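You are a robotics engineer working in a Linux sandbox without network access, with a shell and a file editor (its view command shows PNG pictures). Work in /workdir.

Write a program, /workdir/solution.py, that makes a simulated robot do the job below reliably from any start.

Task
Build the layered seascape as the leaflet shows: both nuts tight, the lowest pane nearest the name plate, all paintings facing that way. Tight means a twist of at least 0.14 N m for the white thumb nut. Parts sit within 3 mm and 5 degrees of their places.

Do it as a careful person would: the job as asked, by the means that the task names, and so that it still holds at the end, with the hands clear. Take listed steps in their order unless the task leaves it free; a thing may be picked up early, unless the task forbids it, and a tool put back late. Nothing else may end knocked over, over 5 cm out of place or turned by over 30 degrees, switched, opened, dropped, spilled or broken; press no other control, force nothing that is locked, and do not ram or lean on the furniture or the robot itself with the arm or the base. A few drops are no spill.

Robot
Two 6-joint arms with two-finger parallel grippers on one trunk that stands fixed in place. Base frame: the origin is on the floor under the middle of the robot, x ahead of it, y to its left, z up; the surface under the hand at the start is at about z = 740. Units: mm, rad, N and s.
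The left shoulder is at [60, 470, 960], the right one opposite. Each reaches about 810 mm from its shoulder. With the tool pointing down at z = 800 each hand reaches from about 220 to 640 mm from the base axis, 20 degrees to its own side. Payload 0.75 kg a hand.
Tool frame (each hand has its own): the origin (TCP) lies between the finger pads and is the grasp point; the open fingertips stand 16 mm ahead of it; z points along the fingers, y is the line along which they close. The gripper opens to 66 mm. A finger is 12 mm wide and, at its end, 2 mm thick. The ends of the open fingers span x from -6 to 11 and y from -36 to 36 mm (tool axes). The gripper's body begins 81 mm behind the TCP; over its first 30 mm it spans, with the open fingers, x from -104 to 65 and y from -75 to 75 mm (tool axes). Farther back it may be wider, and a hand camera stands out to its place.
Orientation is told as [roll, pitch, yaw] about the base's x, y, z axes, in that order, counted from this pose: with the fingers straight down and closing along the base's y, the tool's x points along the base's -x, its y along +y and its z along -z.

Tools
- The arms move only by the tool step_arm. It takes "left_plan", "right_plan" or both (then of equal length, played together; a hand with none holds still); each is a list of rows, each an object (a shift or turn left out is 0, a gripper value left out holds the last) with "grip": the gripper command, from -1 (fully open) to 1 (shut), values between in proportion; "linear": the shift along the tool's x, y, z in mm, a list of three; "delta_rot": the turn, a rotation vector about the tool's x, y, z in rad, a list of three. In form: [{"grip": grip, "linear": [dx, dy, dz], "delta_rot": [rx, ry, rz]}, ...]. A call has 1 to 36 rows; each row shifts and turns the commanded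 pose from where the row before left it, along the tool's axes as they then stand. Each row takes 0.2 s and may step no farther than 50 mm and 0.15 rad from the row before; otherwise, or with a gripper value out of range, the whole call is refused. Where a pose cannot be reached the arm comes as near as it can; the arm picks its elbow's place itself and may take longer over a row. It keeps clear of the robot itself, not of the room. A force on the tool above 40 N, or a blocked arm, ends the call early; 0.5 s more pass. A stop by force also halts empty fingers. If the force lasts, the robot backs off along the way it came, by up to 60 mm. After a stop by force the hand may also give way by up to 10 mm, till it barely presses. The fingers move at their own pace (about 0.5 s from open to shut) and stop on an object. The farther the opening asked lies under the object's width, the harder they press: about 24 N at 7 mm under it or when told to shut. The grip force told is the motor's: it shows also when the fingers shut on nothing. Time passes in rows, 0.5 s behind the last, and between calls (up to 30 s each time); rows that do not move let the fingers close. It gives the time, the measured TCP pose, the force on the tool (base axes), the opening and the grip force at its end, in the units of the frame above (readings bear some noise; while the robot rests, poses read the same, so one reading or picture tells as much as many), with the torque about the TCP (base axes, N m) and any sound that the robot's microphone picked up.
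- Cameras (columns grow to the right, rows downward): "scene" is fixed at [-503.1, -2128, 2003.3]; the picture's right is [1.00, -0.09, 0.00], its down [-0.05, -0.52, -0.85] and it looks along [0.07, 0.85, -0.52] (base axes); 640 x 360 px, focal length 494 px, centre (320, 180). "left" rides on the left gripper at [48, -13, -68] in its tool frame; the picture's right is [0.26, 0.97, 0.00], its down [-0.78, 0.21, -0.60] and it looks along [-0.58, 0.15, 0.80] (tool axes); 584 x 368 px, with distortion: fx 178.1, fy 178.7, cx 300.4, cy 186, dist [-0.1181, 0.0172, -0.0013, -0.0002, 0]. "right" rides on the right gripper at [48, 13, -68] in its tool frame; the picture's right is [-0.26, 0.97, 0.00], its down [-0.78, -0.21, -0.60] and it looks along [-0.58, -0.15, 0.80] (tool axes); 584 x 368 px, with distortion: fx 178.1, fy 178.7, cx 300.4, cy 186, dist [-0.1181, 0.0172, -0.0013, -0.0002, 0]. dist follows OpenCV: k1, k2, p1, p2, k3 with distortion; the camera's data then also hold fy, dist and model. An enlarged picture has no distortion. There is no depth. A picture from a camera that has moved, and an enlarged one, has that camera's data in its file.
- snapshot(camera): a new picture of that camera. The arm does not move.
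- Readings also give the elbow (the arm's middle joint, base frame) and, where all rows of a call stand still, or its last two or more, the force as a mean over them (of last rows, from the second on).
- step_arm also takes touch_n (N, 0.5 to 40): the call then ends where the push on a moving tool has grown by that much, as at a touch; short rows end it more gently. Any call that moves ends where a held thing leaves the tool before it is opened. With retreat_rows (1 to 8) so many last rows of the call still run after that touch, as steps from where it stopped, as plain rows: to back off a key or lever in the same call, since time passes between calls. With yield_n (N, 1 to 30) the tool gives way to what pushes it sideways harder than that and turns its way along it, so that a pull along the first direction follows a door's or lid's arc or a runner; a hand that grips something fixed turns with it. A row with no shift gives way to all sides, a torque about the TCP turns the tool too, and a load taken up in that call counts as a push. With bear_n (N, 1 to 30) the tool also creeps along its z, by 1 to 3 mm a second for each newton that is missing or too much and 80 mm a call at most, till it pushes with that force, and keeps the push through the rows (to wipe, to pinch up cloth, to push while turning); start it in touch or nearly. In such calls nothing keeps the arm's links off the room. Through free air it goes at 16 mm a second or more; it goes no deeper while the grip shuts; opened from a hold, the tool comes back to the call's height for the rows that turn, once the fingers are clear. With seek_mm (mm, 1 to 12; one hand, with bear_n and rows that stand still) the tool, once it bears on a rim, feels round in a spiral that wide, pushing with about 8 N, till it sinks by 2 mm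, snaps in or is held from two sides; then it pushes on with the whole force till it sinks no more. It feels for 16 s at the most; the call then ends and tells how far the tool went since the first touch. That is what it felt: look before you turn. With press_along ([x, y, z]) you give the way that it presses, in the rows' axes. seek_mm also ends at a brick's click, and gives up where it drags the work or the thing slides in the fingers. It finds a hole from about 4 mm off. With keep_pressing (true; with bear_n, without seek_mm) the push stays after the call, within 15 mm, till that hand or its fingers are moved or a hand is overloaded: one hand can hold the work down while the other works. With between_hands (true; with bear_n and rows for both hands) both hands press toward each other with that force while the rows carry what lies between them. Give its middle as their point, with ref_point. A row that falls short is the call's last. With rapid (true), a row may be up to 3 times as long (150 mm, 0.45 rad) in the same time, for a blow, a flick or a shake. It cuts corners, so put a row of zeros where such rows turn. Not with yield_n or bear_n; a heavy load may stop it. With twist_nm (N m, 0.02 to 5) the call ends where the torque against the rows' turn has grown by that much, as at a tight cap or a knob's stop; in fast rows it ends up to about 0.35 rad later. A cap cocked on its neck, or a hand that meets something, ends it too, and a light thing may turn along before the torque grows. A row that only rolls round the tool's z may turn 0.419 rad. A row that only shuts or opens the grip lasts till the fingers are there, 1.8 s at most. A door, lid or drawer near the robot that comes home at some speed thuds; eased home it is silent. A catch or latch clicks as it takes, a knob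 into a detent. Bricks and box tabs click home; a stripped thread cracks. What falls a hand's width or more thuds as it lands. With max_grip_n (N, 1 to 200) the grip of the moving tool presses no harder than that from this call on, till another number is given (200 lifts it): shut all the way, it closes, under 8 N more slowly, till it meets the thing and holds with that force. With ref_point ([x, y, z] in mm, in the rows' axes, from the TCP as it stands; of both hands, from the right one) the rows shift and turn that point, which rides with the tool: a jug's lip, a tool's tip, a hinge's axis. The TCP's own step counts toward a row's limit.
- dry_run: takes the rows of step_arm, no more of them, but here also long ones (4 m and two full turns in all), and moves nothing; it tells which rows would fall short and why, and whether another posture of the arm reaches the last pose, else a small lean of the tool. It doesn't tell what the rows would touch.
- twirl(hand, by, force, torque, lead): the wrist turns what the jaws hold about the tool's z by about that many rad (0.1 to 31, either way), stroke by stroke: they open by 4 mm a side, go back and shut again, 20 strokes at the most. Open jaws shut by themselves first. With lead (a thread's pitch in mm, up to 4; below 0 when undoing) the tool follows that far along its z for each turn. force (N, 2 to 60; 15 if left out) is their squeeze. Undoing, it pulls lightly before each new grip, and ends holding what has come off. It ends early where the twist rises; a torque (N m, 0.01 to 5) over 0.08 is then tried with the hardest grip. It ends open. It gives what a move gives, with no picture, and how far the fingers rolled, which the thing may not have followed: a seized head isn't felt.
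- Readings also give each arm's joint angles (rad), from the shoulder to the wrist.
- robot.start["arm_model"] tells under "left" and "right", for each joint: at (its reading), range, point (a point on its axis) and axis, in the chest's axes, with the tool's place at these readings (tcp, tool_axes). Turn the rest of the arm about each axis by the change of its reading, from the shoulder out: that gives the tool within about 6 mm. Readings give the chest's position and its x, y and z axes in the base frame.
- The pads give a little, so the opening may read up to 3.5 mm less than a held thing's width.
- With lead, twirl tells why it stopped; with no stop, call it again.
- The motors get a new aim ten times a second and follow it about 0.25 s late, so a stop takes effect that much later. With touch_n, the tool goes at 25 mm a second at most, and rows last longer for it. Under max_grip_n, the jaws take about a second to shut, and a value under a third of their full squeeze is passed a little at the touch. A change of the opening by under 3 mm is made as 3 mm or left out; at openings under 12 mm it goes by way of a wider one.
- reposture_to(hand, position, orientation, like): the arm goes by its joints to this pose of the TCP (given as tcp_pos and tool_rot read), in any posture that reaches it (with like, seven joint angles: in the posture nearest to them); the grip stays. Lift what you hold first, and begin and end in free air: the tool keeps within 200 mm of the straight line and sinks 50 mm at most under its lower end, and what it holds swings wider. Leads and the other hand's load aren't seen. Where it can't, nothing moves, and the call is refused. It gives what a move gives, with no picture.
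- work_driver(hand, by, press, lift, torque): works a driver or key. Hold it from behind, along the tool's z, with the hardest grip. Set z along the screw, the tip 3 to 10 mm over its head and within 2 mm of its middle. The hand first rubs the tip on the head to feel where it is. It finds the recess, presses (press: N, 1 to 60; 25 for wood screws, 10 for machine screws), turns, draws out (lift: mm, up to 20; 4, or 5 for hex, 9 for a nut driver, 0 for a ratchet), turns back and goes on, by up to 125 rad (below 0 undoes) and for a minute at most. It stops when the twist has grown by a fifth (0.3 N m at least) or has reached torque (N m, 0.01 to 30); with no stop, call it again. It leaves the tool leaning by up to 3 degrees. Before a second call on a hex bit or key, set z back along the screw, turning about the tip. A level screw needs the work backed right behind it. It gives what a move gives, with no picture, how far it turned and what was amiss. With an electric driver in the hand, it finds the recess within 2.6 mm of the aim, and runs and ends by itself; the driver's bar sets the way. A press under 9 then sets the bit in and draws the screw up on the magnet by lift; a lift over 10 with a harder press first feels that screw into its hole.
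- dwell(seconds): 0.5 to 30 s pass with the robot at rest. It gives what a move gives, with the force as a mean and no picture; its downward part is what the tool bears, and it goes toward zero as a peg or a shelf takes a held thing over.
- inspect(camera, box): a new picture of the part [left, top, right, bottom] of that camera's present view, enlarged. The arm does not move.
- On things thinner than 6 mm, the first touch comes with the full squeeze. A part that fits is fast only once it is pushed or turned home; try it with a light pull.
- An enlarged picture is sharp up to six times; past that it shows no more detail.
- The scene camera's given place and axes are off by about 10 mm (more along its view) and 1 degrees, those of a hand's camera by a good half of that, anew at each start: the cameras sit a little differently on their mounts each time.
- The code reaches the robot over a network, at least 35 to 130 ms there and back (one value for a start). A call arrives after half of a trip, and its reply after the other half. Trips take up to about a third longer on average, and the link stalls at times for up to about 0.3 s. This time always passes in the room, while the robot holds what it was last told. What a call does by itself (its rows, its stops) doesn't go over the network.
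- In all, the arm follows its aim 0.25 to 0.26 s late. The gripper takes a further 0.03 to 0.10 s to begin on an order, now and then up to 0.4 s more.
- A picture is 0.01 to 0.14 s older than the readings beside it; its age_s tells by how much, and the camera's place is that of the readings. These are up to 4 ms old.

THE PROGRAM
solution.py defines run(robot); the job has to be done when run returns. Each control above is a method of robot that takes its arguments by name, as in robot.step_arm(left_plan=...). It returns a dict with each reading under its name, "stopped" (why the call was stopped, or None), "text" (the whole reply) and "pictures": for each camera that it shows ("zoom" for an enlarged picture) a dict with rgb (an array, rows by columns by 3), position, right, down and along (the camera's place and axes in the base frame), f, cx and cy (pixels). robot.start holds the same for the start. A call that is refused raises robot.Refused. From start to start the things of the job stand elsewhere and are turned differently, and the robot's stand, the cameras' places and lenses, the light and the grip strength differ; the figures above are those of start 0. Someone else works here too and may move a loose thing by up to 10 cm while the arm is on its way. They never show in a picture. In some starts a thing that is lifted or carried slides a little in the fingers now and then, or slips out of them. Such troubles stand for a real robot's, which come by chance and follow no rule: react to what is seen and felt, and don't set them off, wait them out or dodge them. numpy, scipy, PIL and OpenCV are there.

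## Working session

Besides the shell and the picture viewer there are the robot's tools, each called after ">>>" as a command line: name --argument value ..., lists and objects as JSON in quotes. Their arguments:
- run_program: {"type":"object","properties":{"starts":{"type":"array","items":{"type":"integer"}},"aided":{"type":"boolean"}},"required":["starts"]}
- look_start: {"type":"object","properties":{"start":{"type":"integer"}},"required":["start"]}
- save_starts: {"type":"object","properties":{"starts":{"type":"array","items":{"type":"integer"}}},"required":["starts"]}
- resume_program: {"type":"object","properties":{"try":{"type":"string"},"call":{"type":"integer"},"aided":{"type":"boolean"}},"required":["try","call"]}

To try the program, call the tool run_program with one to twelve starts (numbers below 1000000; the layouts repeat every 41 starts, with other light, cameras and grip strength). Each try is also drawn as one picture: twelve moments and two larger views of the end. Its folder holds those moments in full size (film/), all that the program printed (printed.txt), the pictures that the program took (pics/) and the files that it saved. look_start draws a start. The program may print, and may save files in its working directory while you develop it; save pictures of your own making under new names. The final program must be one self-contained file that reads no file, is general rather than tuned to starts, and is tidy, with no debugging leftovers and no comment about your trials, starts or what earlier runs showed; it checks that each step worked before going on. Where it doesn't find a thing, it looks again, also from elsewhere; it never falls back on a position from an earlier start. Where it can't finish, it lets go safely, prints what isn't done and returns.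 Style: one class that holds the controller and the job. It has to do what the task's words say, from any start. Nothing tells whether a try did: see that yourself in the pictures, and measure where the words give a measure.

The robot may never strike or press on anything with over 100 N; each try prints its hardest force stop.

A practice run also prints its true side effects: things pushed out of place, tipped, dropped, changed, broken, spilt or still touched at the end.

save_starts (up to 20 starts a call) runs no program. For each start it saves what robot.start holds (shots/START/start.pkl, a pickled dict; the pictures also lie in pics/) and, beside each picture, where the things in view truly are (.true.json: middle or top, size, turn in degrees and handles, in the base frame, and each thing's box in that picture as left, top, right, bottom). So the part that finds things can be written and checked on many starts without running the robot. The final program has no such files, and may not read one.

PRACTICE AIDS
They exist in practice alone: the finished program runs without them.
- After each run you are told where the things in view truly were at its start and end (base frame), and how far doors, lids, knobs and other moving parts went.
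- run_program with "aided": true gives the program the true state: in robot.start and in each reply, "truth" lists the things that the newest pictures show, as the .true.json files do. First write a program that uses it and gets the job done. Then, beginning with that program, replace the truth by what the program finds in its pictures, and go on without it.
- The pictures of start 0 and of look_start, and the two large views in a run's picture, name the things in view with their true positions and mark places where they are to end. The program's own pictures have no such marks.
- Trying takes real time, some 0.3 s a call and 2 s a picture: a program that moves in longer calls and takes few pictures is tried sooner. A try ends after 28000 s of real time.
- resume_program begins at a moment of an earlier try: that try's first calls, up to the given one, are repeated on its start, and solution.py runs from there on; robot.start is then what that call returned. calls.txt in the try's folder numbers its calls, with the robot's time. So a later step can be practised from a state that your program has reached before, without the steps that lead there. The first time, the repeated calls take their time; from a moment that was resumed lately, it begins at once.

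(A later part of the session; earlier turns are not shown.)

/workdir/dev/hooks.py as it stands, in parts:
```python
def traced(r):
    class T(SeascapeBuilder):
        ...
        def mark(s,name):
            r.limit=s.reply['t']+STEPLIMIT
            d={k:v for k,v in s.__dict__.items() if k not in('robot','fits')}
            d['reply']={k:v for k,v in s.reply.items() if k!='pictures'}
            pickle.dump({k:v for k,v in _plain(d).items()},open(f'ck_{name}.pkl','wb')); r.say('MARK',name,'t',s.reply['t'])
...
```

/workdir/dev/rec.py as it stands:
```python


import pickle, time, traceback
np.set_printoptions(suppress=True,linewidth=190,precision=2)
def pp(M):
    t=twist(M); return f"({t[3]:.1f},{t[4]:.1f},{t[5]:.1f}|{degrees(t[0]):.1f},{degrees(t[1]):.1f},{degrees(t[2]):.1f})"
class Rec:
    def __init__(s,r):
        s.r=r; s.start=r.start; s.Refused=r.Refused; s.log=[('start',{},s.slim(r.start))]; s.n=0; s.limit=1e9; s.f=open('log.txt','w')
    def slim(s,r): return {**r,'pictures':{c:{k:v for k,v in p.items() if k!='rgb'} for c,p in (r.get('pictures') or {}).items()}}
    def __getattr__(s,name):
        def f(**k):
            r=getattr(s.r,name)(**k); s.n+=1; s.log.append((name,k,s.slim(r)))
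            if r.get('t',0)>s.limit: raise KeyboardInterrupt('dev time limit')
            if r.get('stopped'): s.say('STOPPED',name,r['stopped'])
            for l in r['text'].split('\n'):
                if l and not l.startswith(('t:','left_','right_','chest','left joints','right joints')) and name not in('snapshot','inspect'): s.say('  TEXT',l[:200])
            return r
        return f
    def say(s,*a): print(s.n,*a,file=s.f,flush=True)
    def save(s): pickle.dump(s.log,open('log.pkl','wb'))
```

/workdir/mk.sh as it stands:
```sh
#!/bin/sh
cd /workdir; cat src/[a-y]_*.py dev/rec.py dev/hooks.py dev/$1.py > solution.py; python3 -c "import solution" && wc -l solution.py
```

>>> run_program --starts '[246,247,249,252,254,257,259,260,261,262,267,268]' --aided true

```text
start 246: the program ran to its end; ended at 101 s after 47 calls; force stops 0; side effects: none; picture: runs/028_start246/film.png
truly, at the start (base frame, mm): seascape base middle [535.0, 30.0, 778.0], turned -90.0 degrees; light bar middle [388.0, 13.0, 758.0], turned 10.0 degrees; notched rail middle [545.0, 169.0, 763.0], turned 90.0 degrees; notched rail middle [544.0, -144.0, 763.0], turned 91.0 degrees; sand pane middle [405.0, -245.0, 775.0], turned -90.0 degrees; surf pane middle [390.0, 305.0, 781.0], turned -90.0 degrees; wave pane middle [515.0, -245.0, 787.0], turned -90.0 degrees; boat pane middle [475.0, 305.0, 793.0], turned -90.0 degrees; lighthouse pane middle [560.0, 305.0, 799.0], turned -90.0 degrees; hill pane middle [630.0, -265.0, 805.0], turned -90.0 degrees; sunset pane middle [653.0, 325.0, 811.0], turned -90.0 degrees; white thumb nut middle [466.0, -101.0, 759.0], turned 167.0 degrees; white thumb nut middle [422.0, 285.0, 759.0], turned -178.0 degrees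; seascape board middle [605.0, 30.0, 751.0], turned -90.0 degrees
truly, at the end (base frame, mm): seascape base middle [535.0, 30.0, 778.0], turned -90.0 degrees; light bar middle [388.0, 13.0, 758.0], turned 10.0 degrees; notched rail middle [545.0, 169.0, 763.0], turned 90.0 degrees; notched rail middle [544.0, -144.0, 763.0], turned 91.0 degrees; sand pane middle [405.0, -245.0, 775.0], turned -90.0 degrees; surf pane middle [390.0, 305.0, 781.0], turned -90.0 degrees; wave pane middle [515.0, -245.0, 787.0], turned -90.0 degrees; boat pane middle [475.0, 305.0, 793.0], turned -90.0 degrees; lighthouse pane middle [560.0, 305.0, 799.0], turned -90.0 degrees; hill pane middle [630.0, -265.0, 805.0], turned -90.0 degrees; sunset pane middle [653.0, 325.0, 811.0], turned -90.0 degrees; white thumb nut middle [466.0, -101.0, 759.0], turned 167.0 degrees; white thumb nut middle [422.0, 285.0, 759.0], turned -178.0 degrees; seascape board middle [605.0, 30.0, 751.0], turned -90.0 degrees; blue glass block middle [625.0, 478.0, 751.0], turned 75.0 degrees; blue glass block middle [708.0, 477.0, 751.0], turned -100.0 degrees
Traceback (most recent call last):
  File "solution.py", line 2199, in run
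    B.find_all(); B.mark('found')
                  ~~~~~~^^^^^^^^^
  File "solution.py", line 2154, in mark
    pickle.dump({k:v for k,v in _plain(d).items()},open(f'ck_{name}.pkl','wb')); r.say('MARK',name,'t',s.reply['t'])
    ~~~~~~~~~~~^^^^^^^^^^^^^^^^^^^^^^^^^^^^^^^^^^^^^^^^^^^^^^^^^^^^^^^^^^^^^^^^
AttributeError: Can't get local object 'run.<locals>.pick2'

start 247: the program ran to its end; ended at 96 s after 47 calls; force stops 0; side effects: none; picture: runs/028_start247/film.png
truly, at the start (base frame, mm): seascape base middle [535.0, 24.0, 778.0], turned -89.0 degrees; light bar middle [390.0, 34.0, 758.0], turned 7.0 degrees; notched rail middle [523.0, 177.0, 763.0], turned -110.0 degrees; notched rail middle [547.0, -115.0, 763.0], turned -89.0 degrees; sand pane middle [409.0, -253.0, 775.0], turned -89.0 degrees; surf pane middle [386.0, 297.0, 781.0], turned -89.0 degrees; wave pane middle [519.0, -252.0, 787.0], turned -89.0 degrees; boat pane middle [471.0, 298.0, 793.0], turned -89.0 degrees; lighthouse pane middle [556.0, 299.0, 799.0], turned -89.0 degrees; hill pane middle [634.0, -270.0, 805.0], turned -89.0 degrees; sunset pane middle [648.0, 320.0, 811.0], turned -89.0 degrees; white thumb nut middle [467.0, -219.0, 759.0], turned -22.0 degrees; white thumb nut middle [340.0, 254.0, 759.0], turned 17.0 degrees; seascape board middle [605.0, 25.0, 751.0], turned -89.0 degrees
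truly, at the end (base frame, mm): seascape base middle [535.0, 24.0, 778.0], turned -89.0 degrees; light bar middle [390.0, 34.0, 758.0], turned 7.0 degrees; notched rail middle [523.0, 177.0, 763.0], turned -110.0 degrees; notched rail middle [547.0, -115.0, 763.0], turned -89.0 degrees; sand pane middle [409.0, -253.0, 775.0], turned -89.0 degrees; surf pane middle [386.0, 297.0, 781.0], turned -89.0 degrees; wave pane middle [519.0, -252.0, 787.0], turned -89.0 degrees; boat pane middle [471.0, 298.0, 793.0], turned -89.0 degrees; lighthouse pane middle [556.0, 299.0, 799.0], turned -89.0 degrees; hill pane middle [634.0, -270.0, 805.0], turned -89.0 degrees; sunset pane middle [648.0, 320.0, 811.0], turned -89.0 degrees; white thumb nut middle [467.0, -219.0, 759.0], turned -22.0 degrees; white thumb nut middle [340.0, 254.0, 759.0], turned 17.0 degrees; seascape board middle [605.0, 25.0, 751.0], turned -89.0 degrees; seascape leaflet middle [777.0, 27.0, 883.0], turned -89.0 degrees; blue glass block middle [625.0, 478.0, 751.0], turned 75.0 degrees
Traceback (most recent call last):
  File "solution.py", line 2199, in run
    B.find_all(); B.mark('found')
                  ~~~~~~^^^^^^^^^
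  File "solution.py", line 2154, in mark
    pickle.dump({k:v for k,v in _plain(d).items()},open(f'ck_{name}.pkl','wb')); r.say('MARK',name,'t',s.reply['t'])
    ~~~~~~~~~~~^^^^^^^^^^^^^^^^^^^^^^^^^^^^^^^^^^^^^^^^^^^^^^^^^^^^^^^^^^^^^^^^
AttributeError: Can't get local object 'run.<locals>.pick2'

start 249: the program ran to its end; ended at 102 s after 47 calls; force stops 0; side effects: none; picture: runs/028_start249/film.png
truly, at the start (base frame, mm): seascape base middle [475.0, 31.0, 778.0], turned -90.0 degrees; light bar middle [298.0, -63.0, 758.0], turned 6.0 degrees; notched rail middle [484.0, 171.0, 763.0], turned 90.0 degrees; notched rail middle [486.0, -108.0, 763.0], turned -90.0 degrees; sand pane middle [347.0, -244.0, 775.0], turned -90.0 degrees; surf pane middle [329.0, 306.0, 781.0], turned -90.0 degrees; wave pane middle [457.0, -244.0, 787.0], turned -90.0 degrees; boat pane middle [414.0, 306.0, 793.0], turned -90.0 degrees; lighthouse pane middle [499.0, 307.0, 799.0], turned -90.0 degrees; hill pane middle [572.0, -263.0, 805.0], turned -90.0 degrees; sunset pane middle [591.0, 327.0, 811.0], turned -90.0 degrees; white thumb nut middle [346.0, -72.0, 759.0], turned 39.0 degrees; white thumb nut middle [351.0, 220.0, 759.0], turned -175.0 degrees; seascape board middle [545.0, 32.0, 751.0], turned -90.0 degrees; seascape leaflet middle [717.0, 33.0, 883.0], turned -90.0 degrees
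truly, at the end (base frame, mm): seascape base middle [475.0, 31.0, 778.0], turned -90.0 degrees; light bar middle [298.0, -63.0, 758.0], turned 6.0 degrees; notched rail middle [484.0, 171.0, 763.0], turned 90.0 degrees; notched rail middle [486.0, -108.0, 763.0], turned -90.0 degrees; sand pane middle [347.0, -244.0, 775.0], turned -90.0 degrees; surf pane middle [329.0, 306.0, 781.0], turned -90.0 degrees; wave pane middle [457.0, -244.0, 787.0], turned -90.0 degrees; boat pane middle [414.0, 306.0, 793.0], turned -90.0 degrees; lighthouse pane middle [499.0, 307.0, 799.0], turned -90.0 degrees; hill pane middle [572.0, -263.0, 805.0], turned -90.0 degrees; sunset pane middle [591.0, 327.0, 811.0], turned -90.0 degrees; white thumb nut middle [346.0, -72.0, 759.0], turned 39.0 degrees; white thumb nut middle [351.0, 220.0, 759.0], turned -175.0 degrees; seascape board middle [545.0, 32.0, 751.0], turned -90.0 degrees; seascape leaflet middle [717.0, 33.0, 883.0], turned -90.0 degrees; blue glass block middle [575.0, 528.0, 751.0], turned 75.0 degrees
Traceback (most recent call last):
  File "solution.py", line 2199, in run
    B.find_all(); B.mark('found')
                  ~~~~~~^^^^^^^^^
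  File "solution.py", line 2154, in mark
    pickle.dump({k:v for k,v in _plain(d).items()},open(f'ck_{name}.pkl','wb')); r.say('MARK',name,'t',s.reply['t'])
    ~~~~~~~~~~~^^^^^^^^^^^^^^^^^^^^^^^^^^^^^^^^^^^^^^^^^^^^^^^^^^^^^^^^^^^^^^^^
AttributeError: Can't get local object 'run.<locals>.pick2'

start 252: the program ran to its end; ended at 96 s after 47 calls; force stops 0; side effects: none; picture: runs/028_start252/film.png
truly, at the start (base frame, mm): seascape base middle [507.0, 31.0, 778.0], turned -86.0 degrees; light bar middle [327.0, 125.0, 758.0], turned -168.0 degrees; notched rail middle [507.0, 170.0, 763.0], turned 94.0 degrees; notched rail middle [486.0, -115.0, 763.0], turned -74.0 degrees; sand pane middle [398.0, -253.0, 775.0], turned -86.0 degrees; surf pane middle [343.0, 295.0, 781.0], turned -86.0 degrees; wave pane middle [508.0, -245.0, 787.0], turned -86.0 degrees; boat pane middle [427.0, 301.0, 793.0], turned -86.0 degrees; lighthouse pane middle [512.0, 307.0, 799.0], turned -86.0 degrees; hill pane middle [624.0, -256.0, 805.0], turned -86.0 degrees; sunset pane middle [603.0, 334.0, 811.0], turned -86.0 degrees; white thumb nut middle [347.0, -163.0, 759.0], turned -152.0 degrees; white thumb nut middle [308.0, 258.0, 759.0], turned -45.0 degrees; seascape board middle [577.0, 36.0, 751.0], turned -86.0 degrees; seascape leaflet middle [748.0, 49.0, 883.0], turned -86.0 degrees
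truly, at the end (base frame, mm): seascape base middle [507.0, 31.0, 778.0], turned -86.0 degrees; light bar middle [327.0, 125.0, 758.0], turned -168.0 degrees; notched rail middle [507.0, 170.0, 763.0], turned 94.0 degrees; notched rail middle [486.0, -115.0, 763.0], turned -74.0 degrees; sand pane middle [398.0, -253.0, 775.0], turned -86.0 degrees; surf pane middle [343.0, 295.0, 781.0], turned -86.0 degrees; wave pane middle [508.0, -245.0, 787.0], turned -86.0 degrees; boat pane middle [427.0, 301.0, 793.0], turned -86.0 degrees; lighthouse pane middle [512.0, 307.0, 799.0], turned -86.0 degrees; hill pane middle [624.0, -256.0, 805.0], turned -86.0 degrees; sunset pane middle [603.0, 334.0, 811.0], turned -86.0 degrees; white thumb nut middle [347.0, -163.0, 759.0], turned -152.0 degrees; seascape board middle [577.0, 36.0, 751.0], turned -86.0 degrees; seascape leaflet middle [748.0, 49.0, 883.0], turned -86.0 degrees; blue glass block middle [575.0, 528.0, 751.0], turned 75.0 degrees; blue glass block middle [658.0, 528.0, 751.0], turned -100.0 degrees
Traceback (most recent call last):
  File "solution.py", line 2199, in run
    B.find_all(); B.mark('found')
                  ~~~~~~^^^^^^^^^
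  File "solution.py", line 2154, in mark
    pickle.dump({k:v for k,v in _plain(d).items()},open(f'ck_{name}.pkl','wb')); r.say('MARK',name,'t',s.reply['t'])
    ~~~~~~~~~~~^^^^^^^^^^^^^^^^^^^^^^^^^^^^^^^^^^^^^^^^^^^^^^^^^^^^^^^^^^^^^^^^
AttributeError: Can't get local object 'run.<locals>.pick2'

start 254: the program ran to its end; ended at 100 s after 46 calls; force stops 0; side effects: none; picture: runs/028_start254/film.png
truly, at the start (base frame, mm): seascape base middle [485.0, -20.0, 778.0], turned -90.0 degrees; light bar middle [336.0, -68.0, 758.0], turned -177.0 degrees; notched rail middle [299.0, 290.0, 763.0], turned 175.0 degrees; notched rail middle [495.0, -159.0, 763.0], turned -90.0 degrees; sand pane middle [355.0, -295.0, 775.0], turned -90.0 degrees; surf pane middle [340.0, 255.0, 781.0], turned -90.0 degrees; wave pane middle [465.0, -295.0, 787.0], turned -90.0 degrees; boat pane middle [425.0, 255.0, 793.0], turned -90.0 degrees; lighthouse pane middle [510.0, 255.0, 799.0], turned -90.0 degrees; hill pane middle [580.0, -315.0, 805.0], turned -90.0 degrees; sunset pane middle [603.0, 275.0, 811.0], turned -90.0 degrees; white thumb nut middle [430.0, -261.0, 759.0], turned 27.0 degrees; white thumb nut middle [375.0, 277.0, 759.0], turned 30.0 degrees; seascape board middle [555.0, -20.0, 751.0], turned -90.0 degrees; seascape leaflet middle [727.0, -20.0, 883.0], turned -90.0 degrees
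truly, at the end (base frame, mm): seascape base middle [485.0, -20.0, 778.0], turned -90.0 degrees; light bar middle [336.0, -68.0, 758.0], turned -177.0 degrees; notched rail middle [299.0, 290.0, 763.0], turned 175.0 degrees; notched rail middle [495.0, -159.0, 763.0], turned -90.0 degrees; sand pane middle [355.0, -295.0, 775.0], turned -90.0 degrees; surf pane middle [340.0, 255.0, 781.0], turned -90.0 degrees; wave pane middle [465.0, -295.0, 787.0], turned -90.0 degrees; boat pane middle [425.0, 255.0, 793.0], turned -90.0 degrees; lighthouse pane middle [510.0, 255.0, 799.0], turned -90.0 degrees; hill pane middle [580.0, -315.0, 805.0], turned -90.0 degrees; sunset pane middle [603.0, 275.0, 811.0], turned -90.0 degrees; white thumb nut middle [430.0, -261.0, 759.0], turned 27.0 degrees; white thumb nut middle [375.0, 277.0, 759.0], turned 30.0 degrees; seascape board middle [555.0, -20.0, 751.0], turned -90.0 degrees; blue glass block middle [575.0, 428.0, 751.0], turned 75.0 degrees; green glass block middle [572.0, 543.0, 751.0], turned -15.0 degrees
Traceback (most recent call last):
  File "solution.py", line 2199, in run
    B.find_all(); B.mark('found')
                  ~~~~~~^^^^^^^^^
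  File "solution.py", line 2154, in mark
    pickle.dump({k:v for k,v in _plain(d).items()},open(f'ck_{name}.pkl','wb')); r.say('MARK',name,'t',s.reply['t'])
    ~~~~~~~~~~~^^^^^^^^^^^^^^^^^^^^^^^^^^^^^^^^^^^^^^^^^^^^^^^^^^^^^^^^^^^^^^^^
AttributeError: Can't get local object 'run.<locals>.pick2'

start 257: the program ran to its end; ended at 92 s after 46 calls; force stops 0; side effects: none; picture: runs/028_start257/film.png
truly, at the start (base frame, mm): seascape base middle [480.0, -18.0, 778.0], turned -89.0 degrees; light bar middle [330.0, -19.0, 758.0], turned 1.0 degrees; notched rail middle [489.0, 122.0, 763.0], turned 91.0 degrees; notched rail middle [492.0, -157.0, 763.0], turned -89.0 degrees; sand pane middle [353.0, -294.0, 775.0], turned -89.0 degrees; surf pane middle [333.0, 256.0, 781.0], turned -89.0 degrees; wave pane middle [463.0, -293.0, 787.0], turned -89.0 degrees; boat pane middle [418.0, 257.0, 793.0], turned -89.0 degrees; lighthouse pane middle [503.0, 258.0, 799.0], turned -89.0 degrees; hill pane middle [578.0, -312.0, 805.0], turned -89.0 degrees; sunset pane middle [595.0, 279.0, 811.0], turned -89.0 degrees; white thumb nut middle [294.0, -168.0, 759.0], turned -113.0 degrees; white thumb nut middle [389.0, 334.0, 759.0], turned -65.0 degrees; seascape board middle [550.0, -17.0, 751.0], turned -89.0 degrees; seascape leaflet middle [722.0, -15.0, 883.0], turned -89.0 degrees
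truly, at the end (base frame, mm): seascape base middle [480.0, -18.0, 778.0], turned -89.0 degrees; light bar middle [330.0, -19.0, 758.0], turned 1.0 degrees; notched rail middle [489.0, 122.0, 763.0], turned 91.0 degrees; notched rail middle [492.0, -157.0, 763.0], turned -89.0 degrees; sand pane middle [353.0, -294.0, 775.0], turned -89.0 degrees; surf pane middle [333.0, 256.0, 781.0], turned -89.0 degrees; wave pane middle [463.0, -293.0, 787.0], turned -89.0 degrees; boat pane middle [418.0, 257.0, 793.0], turned -89.0 degrees; lighthouse pane middle [503.0, 258.0, 799.0], turned -89.0 degrees; hill pane middle [578.0, -312.0, 805.0], turned -89.0 degrees; sunset pane middle [595.0, 279.0, 811.0], turned -89.0 degrees; white thumb nut middle [294.0, -168.0, 759.0], turned -113.0 degrees; white thumb nut middle [389.0, 334.0, 759.0], turned -65.0 degrees; seascape board middle [550.0, -17.0, 751.0], turned -89.0 degrees; blue glass block middle [575.0, 428.0, 751.0], turned 75.0 degrees; green glass block middle [572.0, 543.0, 751.0], turned -15.0 degrees
Traceback (most recent call last):
  File "solution.py", line 2199, in run
    B.find_all(); B.mark('found')
                  ~~~~~~^^^^^^^^^
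  File "solution.py", line 2154, in mark
    pickle.dump({k:v for k,v in _plain(d).items()},open(f'ck_{name}.pkl','wb')); r.say('MARK',name,'t',s.reply['t'])
    ~~~~~~~~~~~^^^^^^^^^^^^^^^^^^^^^^^^^^^^^^^^^^^^^^^^^^^^^^^^^^^^^^^^^^^^^^^^
AttributeError: Can't get local object 'run.<locals>.pick2'

start 259: the program ran to its end; ended at 104 s after 48 calls; force stops 0; side effects: none; picture: runs/028_start259/film.png
truly, at the start (base frame, mm): seascape base middle [521.0, 11.0, 778.0], turned -90.0 degrees; light bar middle [371.0, 12.0, 758.0], turned 0.0 degrees; notched rail middle [531.0, 151.0, 763.0], turned 90.0 degrees; notched rail middle [531.0, -128.0, 763.0], turned -90.0 degrees; sand pane middle [391.0, -264.0, 775.0], turned -90.0 degrees; surf pane middle [377.0, 287.0, 781.0], turned -90.0 degrees; wave pane middle [501.0, -264.0, 787.0], turned -90.0 degrees; boat pane middle [462.0, 286.0, 793.0], turned -90.0 degrees; lighthouse pane middle [547.0, 286.0, 799.0], turned -90.0 degrees; hill pane middle [616.0, -284.0, 805.0], turned -90.0 degrees; sunset pane middle [639.0, 306.0, 811.0], turned -90.0 degrees; white thumb nut middle [360.0, 180.0, 759.0], turned 64.0 degrees; white thumb nut middle [492.0, 226.0, 759.0], turned 147.0 degrees; seascape board middle [591.0, 11.0, 751.0], turned -90.0 degrees
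truly, at the end (base frame, mm): seascape base middle [521.0, 11.0, 778.0], turned -90.0 degrees; light bar middle [371.0, 12.0, 758.0], turned 0.0 degrees; notched rail middle [531.0, 151.0, 763.0], turned 90.0 degrees; notched rail middle [531.0, -128.0, 763.0], turned -90.0 degrees; sand pane middle [391.0, -264.0, 775.0], turned -90.0 degrees; surf pane middle [377.0, 287.0, 781.0], turned -90.0 degrees; wave pane middle [501.0, -264.0, 787.0], turned -90.0 degrees; boat pane middle [462.0, 286.0, 793.0], turned -90.0 degrees; lighthouse pane middle [547.0, 286.0, 799.0], turned -90.0 degrees; hill pane middle [616.0, -284.0, 805.0], turned -90.0 degrees; sunset pane middle [639.0, 306.0, 811.0], turned -90.0 degrees; white thumb nut middle [360.0, 180.0, 759.0], turned 64.0 degrees; white thumb nut middle [492.0, 226.0, 759.0], turned 147.0 degrees; seascape board middle [591.0, 11.0, 751.0], turned -90.0 degrees; seascape leaflet middle [763.0, 11.0, 883.0], turned -90.0 degrees; blue glass block middle [625.0, 478.0, 751.0], turned 75.0 degrees
Traceback (most recent call last):
  File "solution.py", line 2199, in run
    B.find_all(); B.mark('found')
                  ~~~~~~^^^^^^^^^
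  File "solution.py", line 2154, in mark
    pickle.dump({k:v for k,v in _plain(d).items()},open(f'ck_{name}.pkl','wb')); r.say('MARK',name,'t',s.reply['t'])
    ~~~~~~~~~~~^^^^^^^^^^^^^^^^^^^^^^^^^^^^^^^^^^^^^^^^^^^^^^^^^^^^^^^^^^^^^^^^
AttributeError: Can't get local object 'run.<locals>.pick2'

start 260: the program ran to its end; ended at 98 s after 47 calls; force stops 0; side effects: none; picture: runs/028_start260/film.png
truly, at the start (base frame, mm): seascape base middle [523.0, 25.0, 778.0], turned -90.0 degrees; light bar middle [354.0, 41.0, 758.0], turned 167.0 degrees; notched rail middle [533.0, 165.0, 763.0], turned 90.0 degrees; notched rail middle [537.0, -215.0, 763.0], turned -2.0 degrees; sand pane middle [393.0, -250.0, 775.0], turned -90.0 degrees; surf pane middle [377.0, 300.0, 781.0], turned -90.0 degrees; wave pane middle [503.0, -250.0, 787.0], turned -90.0 degrees; boat pane middle [462.0, 300.0, 793.0], turned -90.0 degrees; lighthouse pane middle [547.0, 300.0, 799.0], turned -90.0 degrees; hill pane middle [618.0, -270.0, 805.0], turned -90.0 degrees; sunset pane middle [640.0, 320.0, 811.0], turned -90.0 degrees; white thumb nut middle [372.0, 148.0, 759.0], turned -7.0 degrees; white thumb nut middle [409.0, 204.0, 759.0], turned 140.0 degrees; seascape board middle [593.0, 25.0, 751.0], turned -90.0 degrees; seascape leaflet middle [764.0, 26.0, 883.0], turned -90.0 degrees
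truly, at the end (base frame, mm): seascape base middle [523.0, 25.0, 778.0], turned -90.0 degrees; light bar middle [354.0, 41.0, 758.0], turned 167.0 degrees; notched rail middle [533.0, 165.0, 763.0], turned 90.0 degrees; notched rail middle [537.0, -215.0, 763.0], turned -2.0 degrees; sand pane middle [393.0, -250.0, 775.0], turned -90.0 degrees; surf pane middle [377.0, 300.0, 781.0], turned -90.0 degrees; wave pane middle [503.0, -250.0, 787.0], turned -90.0 degrees; boat pane middle [462.0, 300.0, 793.0], turned -90.0 degrees; lighthouse pane middle [547.0, 300.0, 799.0], turned -90.0 degrees; hill pane middle [618.0, -270.0, 805.0], turned -90.0 degrees; sunset pane middle [640.0, 320.0, 811.0], turned -90.0 degrees; white thumb nut middle [372.0, 148.0, 759.0], turned -7.0 degrees; white thumb nut middle [409.0, 204.0, 759.0], turned 140.0 degrees; seascape board middle [593.0, 25.0, 751.0], turned -90.0 degrees; seascape leaflet middle [764.0, 26.0, 883.0], turned -90.0 degrees; blue glass block middle [625.0, 478.0, 751.0], turned 75.0 degrees
Traceback (most recent call last):
  File "solution.py", line 2199, in run
    B.find_all(); B.mark('found')
                  ~~~~~~^^^^^^^^^
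  File "solution.py", line 2154, in mark
    pickle.dump({k:v for k,v in _plain(d).items()},open(f'ck_{name}.pkl','wb')); r.say('MARK',name,'t',s.reply['t'])
    ~~~~~~~~~~~^^^^^^^^^^^^^^^^^^^^^^^^^^^^^^^^^^^^^^^^^^^^^^^^^^^^^^^^^^^^^^^^
AttributeError: Can't get local object 'run.<locals>.pick2'

start 261: the program ran to its end; ended at 96 s after 47 calls; force stops 0; side effects: none; picture: runs/028_start261/film.png
truly, at the start (base frame, mm): seascape base middle [532.0, 32.0, 778.0], turned -89.0 degrees; light bar middle [361.0, -61.0, 758.0], turned -169.0 degrees; notched rail middle [540.0, 171.0, 763.0], turned 91.0 degrees; notched rail middle [543.0, -107.0, 763.0], turned -89.0 degrees; sand pane middle [405.0, -245.0, 775.0], turned -89.0 degrees; surf pane middle [383.0, 305.0, 781.0], turned -89.0 degrees; wave pane middle [515.0, -244.0, 787.0], turned -89.0 degrees; boat pane middle [468.0, 306.0, 793.0], turned -89.0 degrees; lighthouse pane middle [553.0, 307.0, 799.0], turned -89.0 degrees; hill pane middle [630.0, -262.0, 805.0], turned -89.0 degrees; sunset pane middle [646.0, 328.0, 811.0], turned -89.0 degrees; white thumb nut middle [438.0, -195.0, 759.0], turned -32.0 degrees; white thumb nut middle [415.0, 205.0, 759.0], turned -178.0 degrees; seascape board middle [602.0, 33.0, 751.0], turned -89.0 degrees; seascape leaflet middle [773.0, 35.0, 883.0], turned -89.0 degrees
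truly, at the end (base frame, mm): seascape base middle [532.0, 32.0, 778.0], turned -89.0 degrees; light bar middle [361.0, -61.0, 758.0], turned -169.0 degrees; notched rail middle [540.0, 171.0, 763.0], turned 91.0 degrees; notched rail middle [543.0, -107.0, 763.0], turned -89.0 degrees; sand pane middle [405.0, -245.0, 775.0], turned -89.0 degrees; surf pane middle [383.0, 305.0, 781.0], turned -89.0 degrees; wave pane middle [515.0, -244.0, 787.0], turned -89.0 degrees; boat pane middle [468.0, 306.0, 793.0], turned -89.0 degrees; lighthouse pane middle [553.0, 307.0, 799.0], turned -89.0 degrees; hill pane middle [630.0, -262.0, 805.0], turned -89.0 degrees; sunset pane middle [646.0, 328.0, 811.0], turned -89.0 degrees; white thumb nut middle [438.0, -195.0, 759.0], turned -32.0 degrees; white thumb nut middle [415.0, 205.0, 759.0], turned -178.0 degrees; seascape board middle [602.0, 33.0, 751.0], turned -89.0 degrees; seascape leaflet middle [773.0, 35.0, 883.0], turned -89.0 degrees; teal t-shirt middle [523.0, -620.0, 770.0], its own corners (two of the hem, then the upper outer ends) [[446.0, -599.0, 742.0], [512.0, -649.0, 745.0], [511.0, -706.0, 741.0], [468.0, -531.0, 741.0]], the middle of its top edge [622.0, -645.0, 749.0], 18% lying open
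Traceback (most recent call last):
  File "solution.py", line 2199, in run
    B.find_all(); B.mark('found')
                  ~~~~~~^^^^^^^^^
  File "solution.py", line 2154, in mark
    pickle.dump({k:v for k,v in _plain(d).items()},open(f'ck_{name}.pkl','wb')); r.say('MARK',name,'t',s.reply['t'])
    ~~~~~~~~~~~^^^^^^^^^^^^^^^^^^^^^^^^^^^^^^^^^^^^^^^^^^^^^^^^^^^^^^^^^^^^^^^^
AttributeError: Can't get local object 'run.<locals>.pick2'

start 262: the program ran to its end; ended at 96 s after 46 calls; force stops 0; side effects: none; picture: runs/028_start262/film.png
truly, at the start (base frame, mm): seascape base middle [492.0, -42.0, 778.0], turned -88.0 degrees; light bar middle [342.0, -47.0, 758.0], turned 2.0 degrees; notched rail middle [497.0, 98.0, 763.0], turned 92.0 degrees; notched rail middle [507.0, -180.0, 763.0], turned -88.0 degrees; sand pane middle [371.0, -321.0, 775.0], turned -88.0 degrees; surf pane middle [337.0, 228.0, 781.0], turned -88.0 degrees; wave pane middle [481.0, -317.0, 787.0], turned -88.0 degrees; boat pane middle [422.0, 231.0, 793.0], turned -88.0 degrees; lighthouse pane middle [507.0, 234.0, 799.0], turned -88.0 degrees; hill pane middle [597.0, -333.0, 805.0], turned -88.0 degrees; sunset pane middle [599.0, 257.0, 811.0], turned -88.0 degrees; white thumb nut middle [505.0, -230.0, 759.0], turned 91.0 degrees; white thumb nut middle [386.0, 254.0, 759.0], turned -42.0 degrees; seascape board middle [562.0, -39.0, 751.0], turned -88.0 degrees; seascape leaflet middle [733.0, -33.0, 883.0], turned -88.0 degrees
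truly, at the end (base frame, mm): seascape base middle [492.0, -42.0, 778.0], turned -88.0 degrees; light bar middle [342.0, -47.0, 758.0], turned 2.0 degrees; notched rail middle [497.0, 98.0, 763.0], turned 92.0 degrees; notched rail middle [507.0, -180.0, 763.0], turned -88.0 degrees; sand pane middle [371.0, -321.0, 775.0], turned -88.0 degrees; surf pane middle [337.0, 228.0, 781.0], turned -88.0 degrees; wave pane middle [481.0, -317.0, 787.0], turned -88.0 degrees; boat pane middle [422.0, 231.0, 793.0], turned -88.0 degrees; lighthouse pane middle [507.0, 234.0, 799.0], turned -88.0 degrees; hill pane middle [597.0, -333.0, 805.0], turned -88.0 degrees; sunset pane middle [599.0, 257.0, 811.0], turned -88.0 degrees; white thumb nut middle [505.0, -230.0, 759.0], turned 91.0 degrees; white thumb nut middle [386.0, 254.0, 759.0], turned -42.0 degrees; seascape board middle [562.0, -39.0, 751.0], turned -88.0 degrees; blue glass block middle [575.0, 428.0, 751.0], turned 75.0 degrees; green glass block middle [572.0, 543.0, 751.0], turned -15.0 degrees
Traceback (most recent call last):
  File "solution.py", line 2199, in run
    B.find_all(); B.mark('found')
                  ~~~~~~^^^^^^^^^
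  File "solution.py", line 2154, in mark
    pickle.dump({k:v for k,v in _plain(d).items()},open(f'ck_{name}.pkl','wb')); r.say('MARK',name,'t',s.reply['t'])
    ~~~~~~~~~~~^^^^^^^^^^^^^^^^^^^^^^^^^^^^^^^^^^^^^^^^^^^^^^^^^^^^^^^^^^^^^^^^
AttributeError: Can't get local object 'run.<locals>.pick2'

start 267: the program ran to its end; ended at 92 s after 46 calls; force stops 0; side effects: none; picture: runs/028_start267/film.png
truly, at the start (base frame, mm): seascape base middle [481.0, -36.0, 778.0], turned -90.0 degrees; light bar middle [310.0, 88.0, 758.0], turned 14.0 degrees; notched rail middle [492.0, 103.0, 763.0], turned 90.0 degrees; notched rail middle [496.0, -187.0, 763.0], turned -76.0 degrees; sand pane middle [350.0, -310.0, 775.0], turned -90.0 degrees; surf pane middle [337.0, 240.0, 781.0], turned -90.0 degrees; wave pane middle [460.0, -311.0, 787.0], turned -90.0 degrees; boat pane middle [422.0, 239.0, 793.0], turned -90.0 degrees; lighthouse pane middle [507.0, 239.0, 799.0], turned -90.0 degrees; hill pane middle [575.0, -331.0, 805.0], turned -90.0 degrees; sunset pane middle [600.0, 259.0, 811.0], turned -90.0 degrees; white thumb nut middle [297.0, -282.0, 759.0], turned -56.0 degrees; white thumb nut middle [377.0, 316.0, 759.0], turned 124.0 degrees; seascape board middle [551.0, -36.0, 751.0], turned -90.0 degrees; seascape leaflet middle [723.0, -37.0, 883.0], turned -90.0 degrees
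truly, at the end (base frame, mm): seascape base middle [481.0, -36.0, 778.0], turned -90.0 degrees; light bar middle [310.0, 88.0, 758.0], turned 14.0 degrees; notched rail middle [492.0, 103.0, 763.0], turned 90.0 degrees; notched rail middle [496.0, -187.0, 763.0], turned -76.0 degrees; sand pane middle [350.0, -310.0, 775.0], turned -90.0 degrees; surf pane middle [337.0, 240.0, 781.0], turned -90.0 degrees; wave pane middle [460.0, -311.0, 787.0], turned -90.0 degrees; boat pane middle [422.0, 239.0, 793.0], turned -90.0 degrees; lighthouse pane middle [507.0, 239.0, 799.0], turned -90.0 degrees; hill pane middle [575.0, -331.0, 805.0], turned -90.0 degrees; sunset pane middle [600.0, 259.0, 811.0], turned -90.0 degrees; white thumb nut middle [377.0, 316.0, 759.0], turned 124.0 degrees; seascape board middle [551.0, -36.0, 751.0], turned -90.0 degrees; blue glass block middle [575.0, 428.0, 751.0], turned 75.0 degrees; green glass block middle [572.0, 543.0, 751.0], turned -15.0 degrees; blue glass block middle [658.0, 427.0, 751.0], turned -100.0 degrees
Traceback (most recent call last):
  File "solution.py", line 2199, in run
    B.find_all(); B.mark('found')
                  ~~~~~~^^^^^^^^^
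  File "solution.py", line 2154, in mark
    pickle.dump({k:v for k,v in _plain(d).items()},open(f'ck_{name}.pkl','wb')); r.say('MARK',name,'t',s.reply['t'])
    ~~~~~~~~~~~^^^^^^^^^^^^^^^^^^^^^^^^^^^^^^^^^^^^^^^^^^^^^^^^^^^^^^^^^^^^^^^^
AttributeError: Can't get local object 'run.<locals>.pick2'

start 268: the program ran to its end; ended at 94 s after 47 calls; force stops 0; side effects: none; picture: runs/028_start268/film.png
truly, at the start (base frame, mm): seascape base middle [484.0, 30.0, 778.0], turned -88.0 degrees; light bar middle [352.0, -14.0, 758.0], turned 4.0 degrees; notched rail middle [490.0, 169.0, 763.0], turned 92.0 degrees; notched rail middle [498.0, -109.0, 763.0], turned -88.0 degrees; sand pane middle [362.0, -249.0, 775.0], turned -88.0 degrees; surf pane middle [331.0, 301.0, 781.0], turned -88.0 degrees; wave pane middle [472.0, -246.0, 787.0], turned -88.0 degrees; boat pane middle [416.0, 303.0, 793.0], turned -88.0 degrees; lighthouse pane middle [501.0, 305.0, 799.0], turned -88.0 degrees; hill pane middle [587.0, -262.0, 805.0], turned -88.0 degrees; sunset pane middle [593.0, 328.0, 811.0], turned -88.0 degrees; white thumb nut middle [407.0, -164.0, 759.0], turned -111.0 degrees; white thumb nut middle [313.0, 141.0, 759.0], turned -162.0 degrees; seascape board middle [554.0, 32.0, 751.0], turned -88.0 degrees; seascape leaflet middle [726.0, 37.0, 883.0], turned -88.0 degrees
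truly, at the end (base frame, mm): seascape base middle [484.0, 30.0, 778.0], turned -88.0 degrees; light bar middle [352.0, -14.0, 758.0], turned 4.0 degrees; notched rail middle [490.0, 169.0, 763.0], turned 92.0 degrees; notched rail middle [498.0, -109.0, 763.0], turned -88.0 degrees; sand pane middle [362.0, -249.0, 775.0], turned -88.0 degrees; surf pane middle [331.0, 301.0, 781.0], turned -88.0 degrees; wave pane middle [472.0, -246.0, 787.0], turned -88.0 degrees; boat pane middle [416.0, 303.0, 793.0], turned -88.0 degrees; lighthouse pane middle [501.0, 305.0, 799.0], turned -88.0 degrees; hill pane middle [587.0, -262.0, 805.0], turned -88.0 degrees; sunset pane middle [593.0, 328.0, 811.0], turned -88.0 degrees; white thumb nut middle [407.0, -164.0, 759.0], turned -111.0 degrees; white thumb nut middle [313.0, 141.0, 759.0], turned -162.0 degrees; seascape board middle [554.0, 32.0, 751.0], turned -88.0 degrees; seascape leaflet middle [726.0, 37.0, 883.0], turned -88.0 degrees; blue glass block middle [575.0, 528.0, 751.0], turned 75.0 degrees
Traceback (most recent call last):
  File "solution.py", line 2199, in run
    B.find_all(); B.mark('found')
                  ~~~~~~^^^^^^^^^
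  File "solution.py", line 2154, in mark
    pickle.dump({k:v for k,v in _plain(d).items()},open(f'ck_{name}.pkl','wb')); r.say('MARK',name,'t',s.reply['t'])
    ~~~~~~~~~~~^^^^^^^^^^^^^^^^^^^^^^^^^^^^^^^^^^^^^^^^^^^^^^^^^^^^^^^^^^^^^^^^
AttributeError: Can't get local object 'run.<locals>.pick2'
```

```bash
cd /workdir; sed -i "s/if k not in('robot','fits')}/if k not in('robot','fits','pick')}/" dev/hooks.py; ./mk.sh k2; rm -rf runs/028_*; df -h /workdir | tail -1
```

```text
2212 solution.py
/dev/vda        252G   11G   72G  13% /
```

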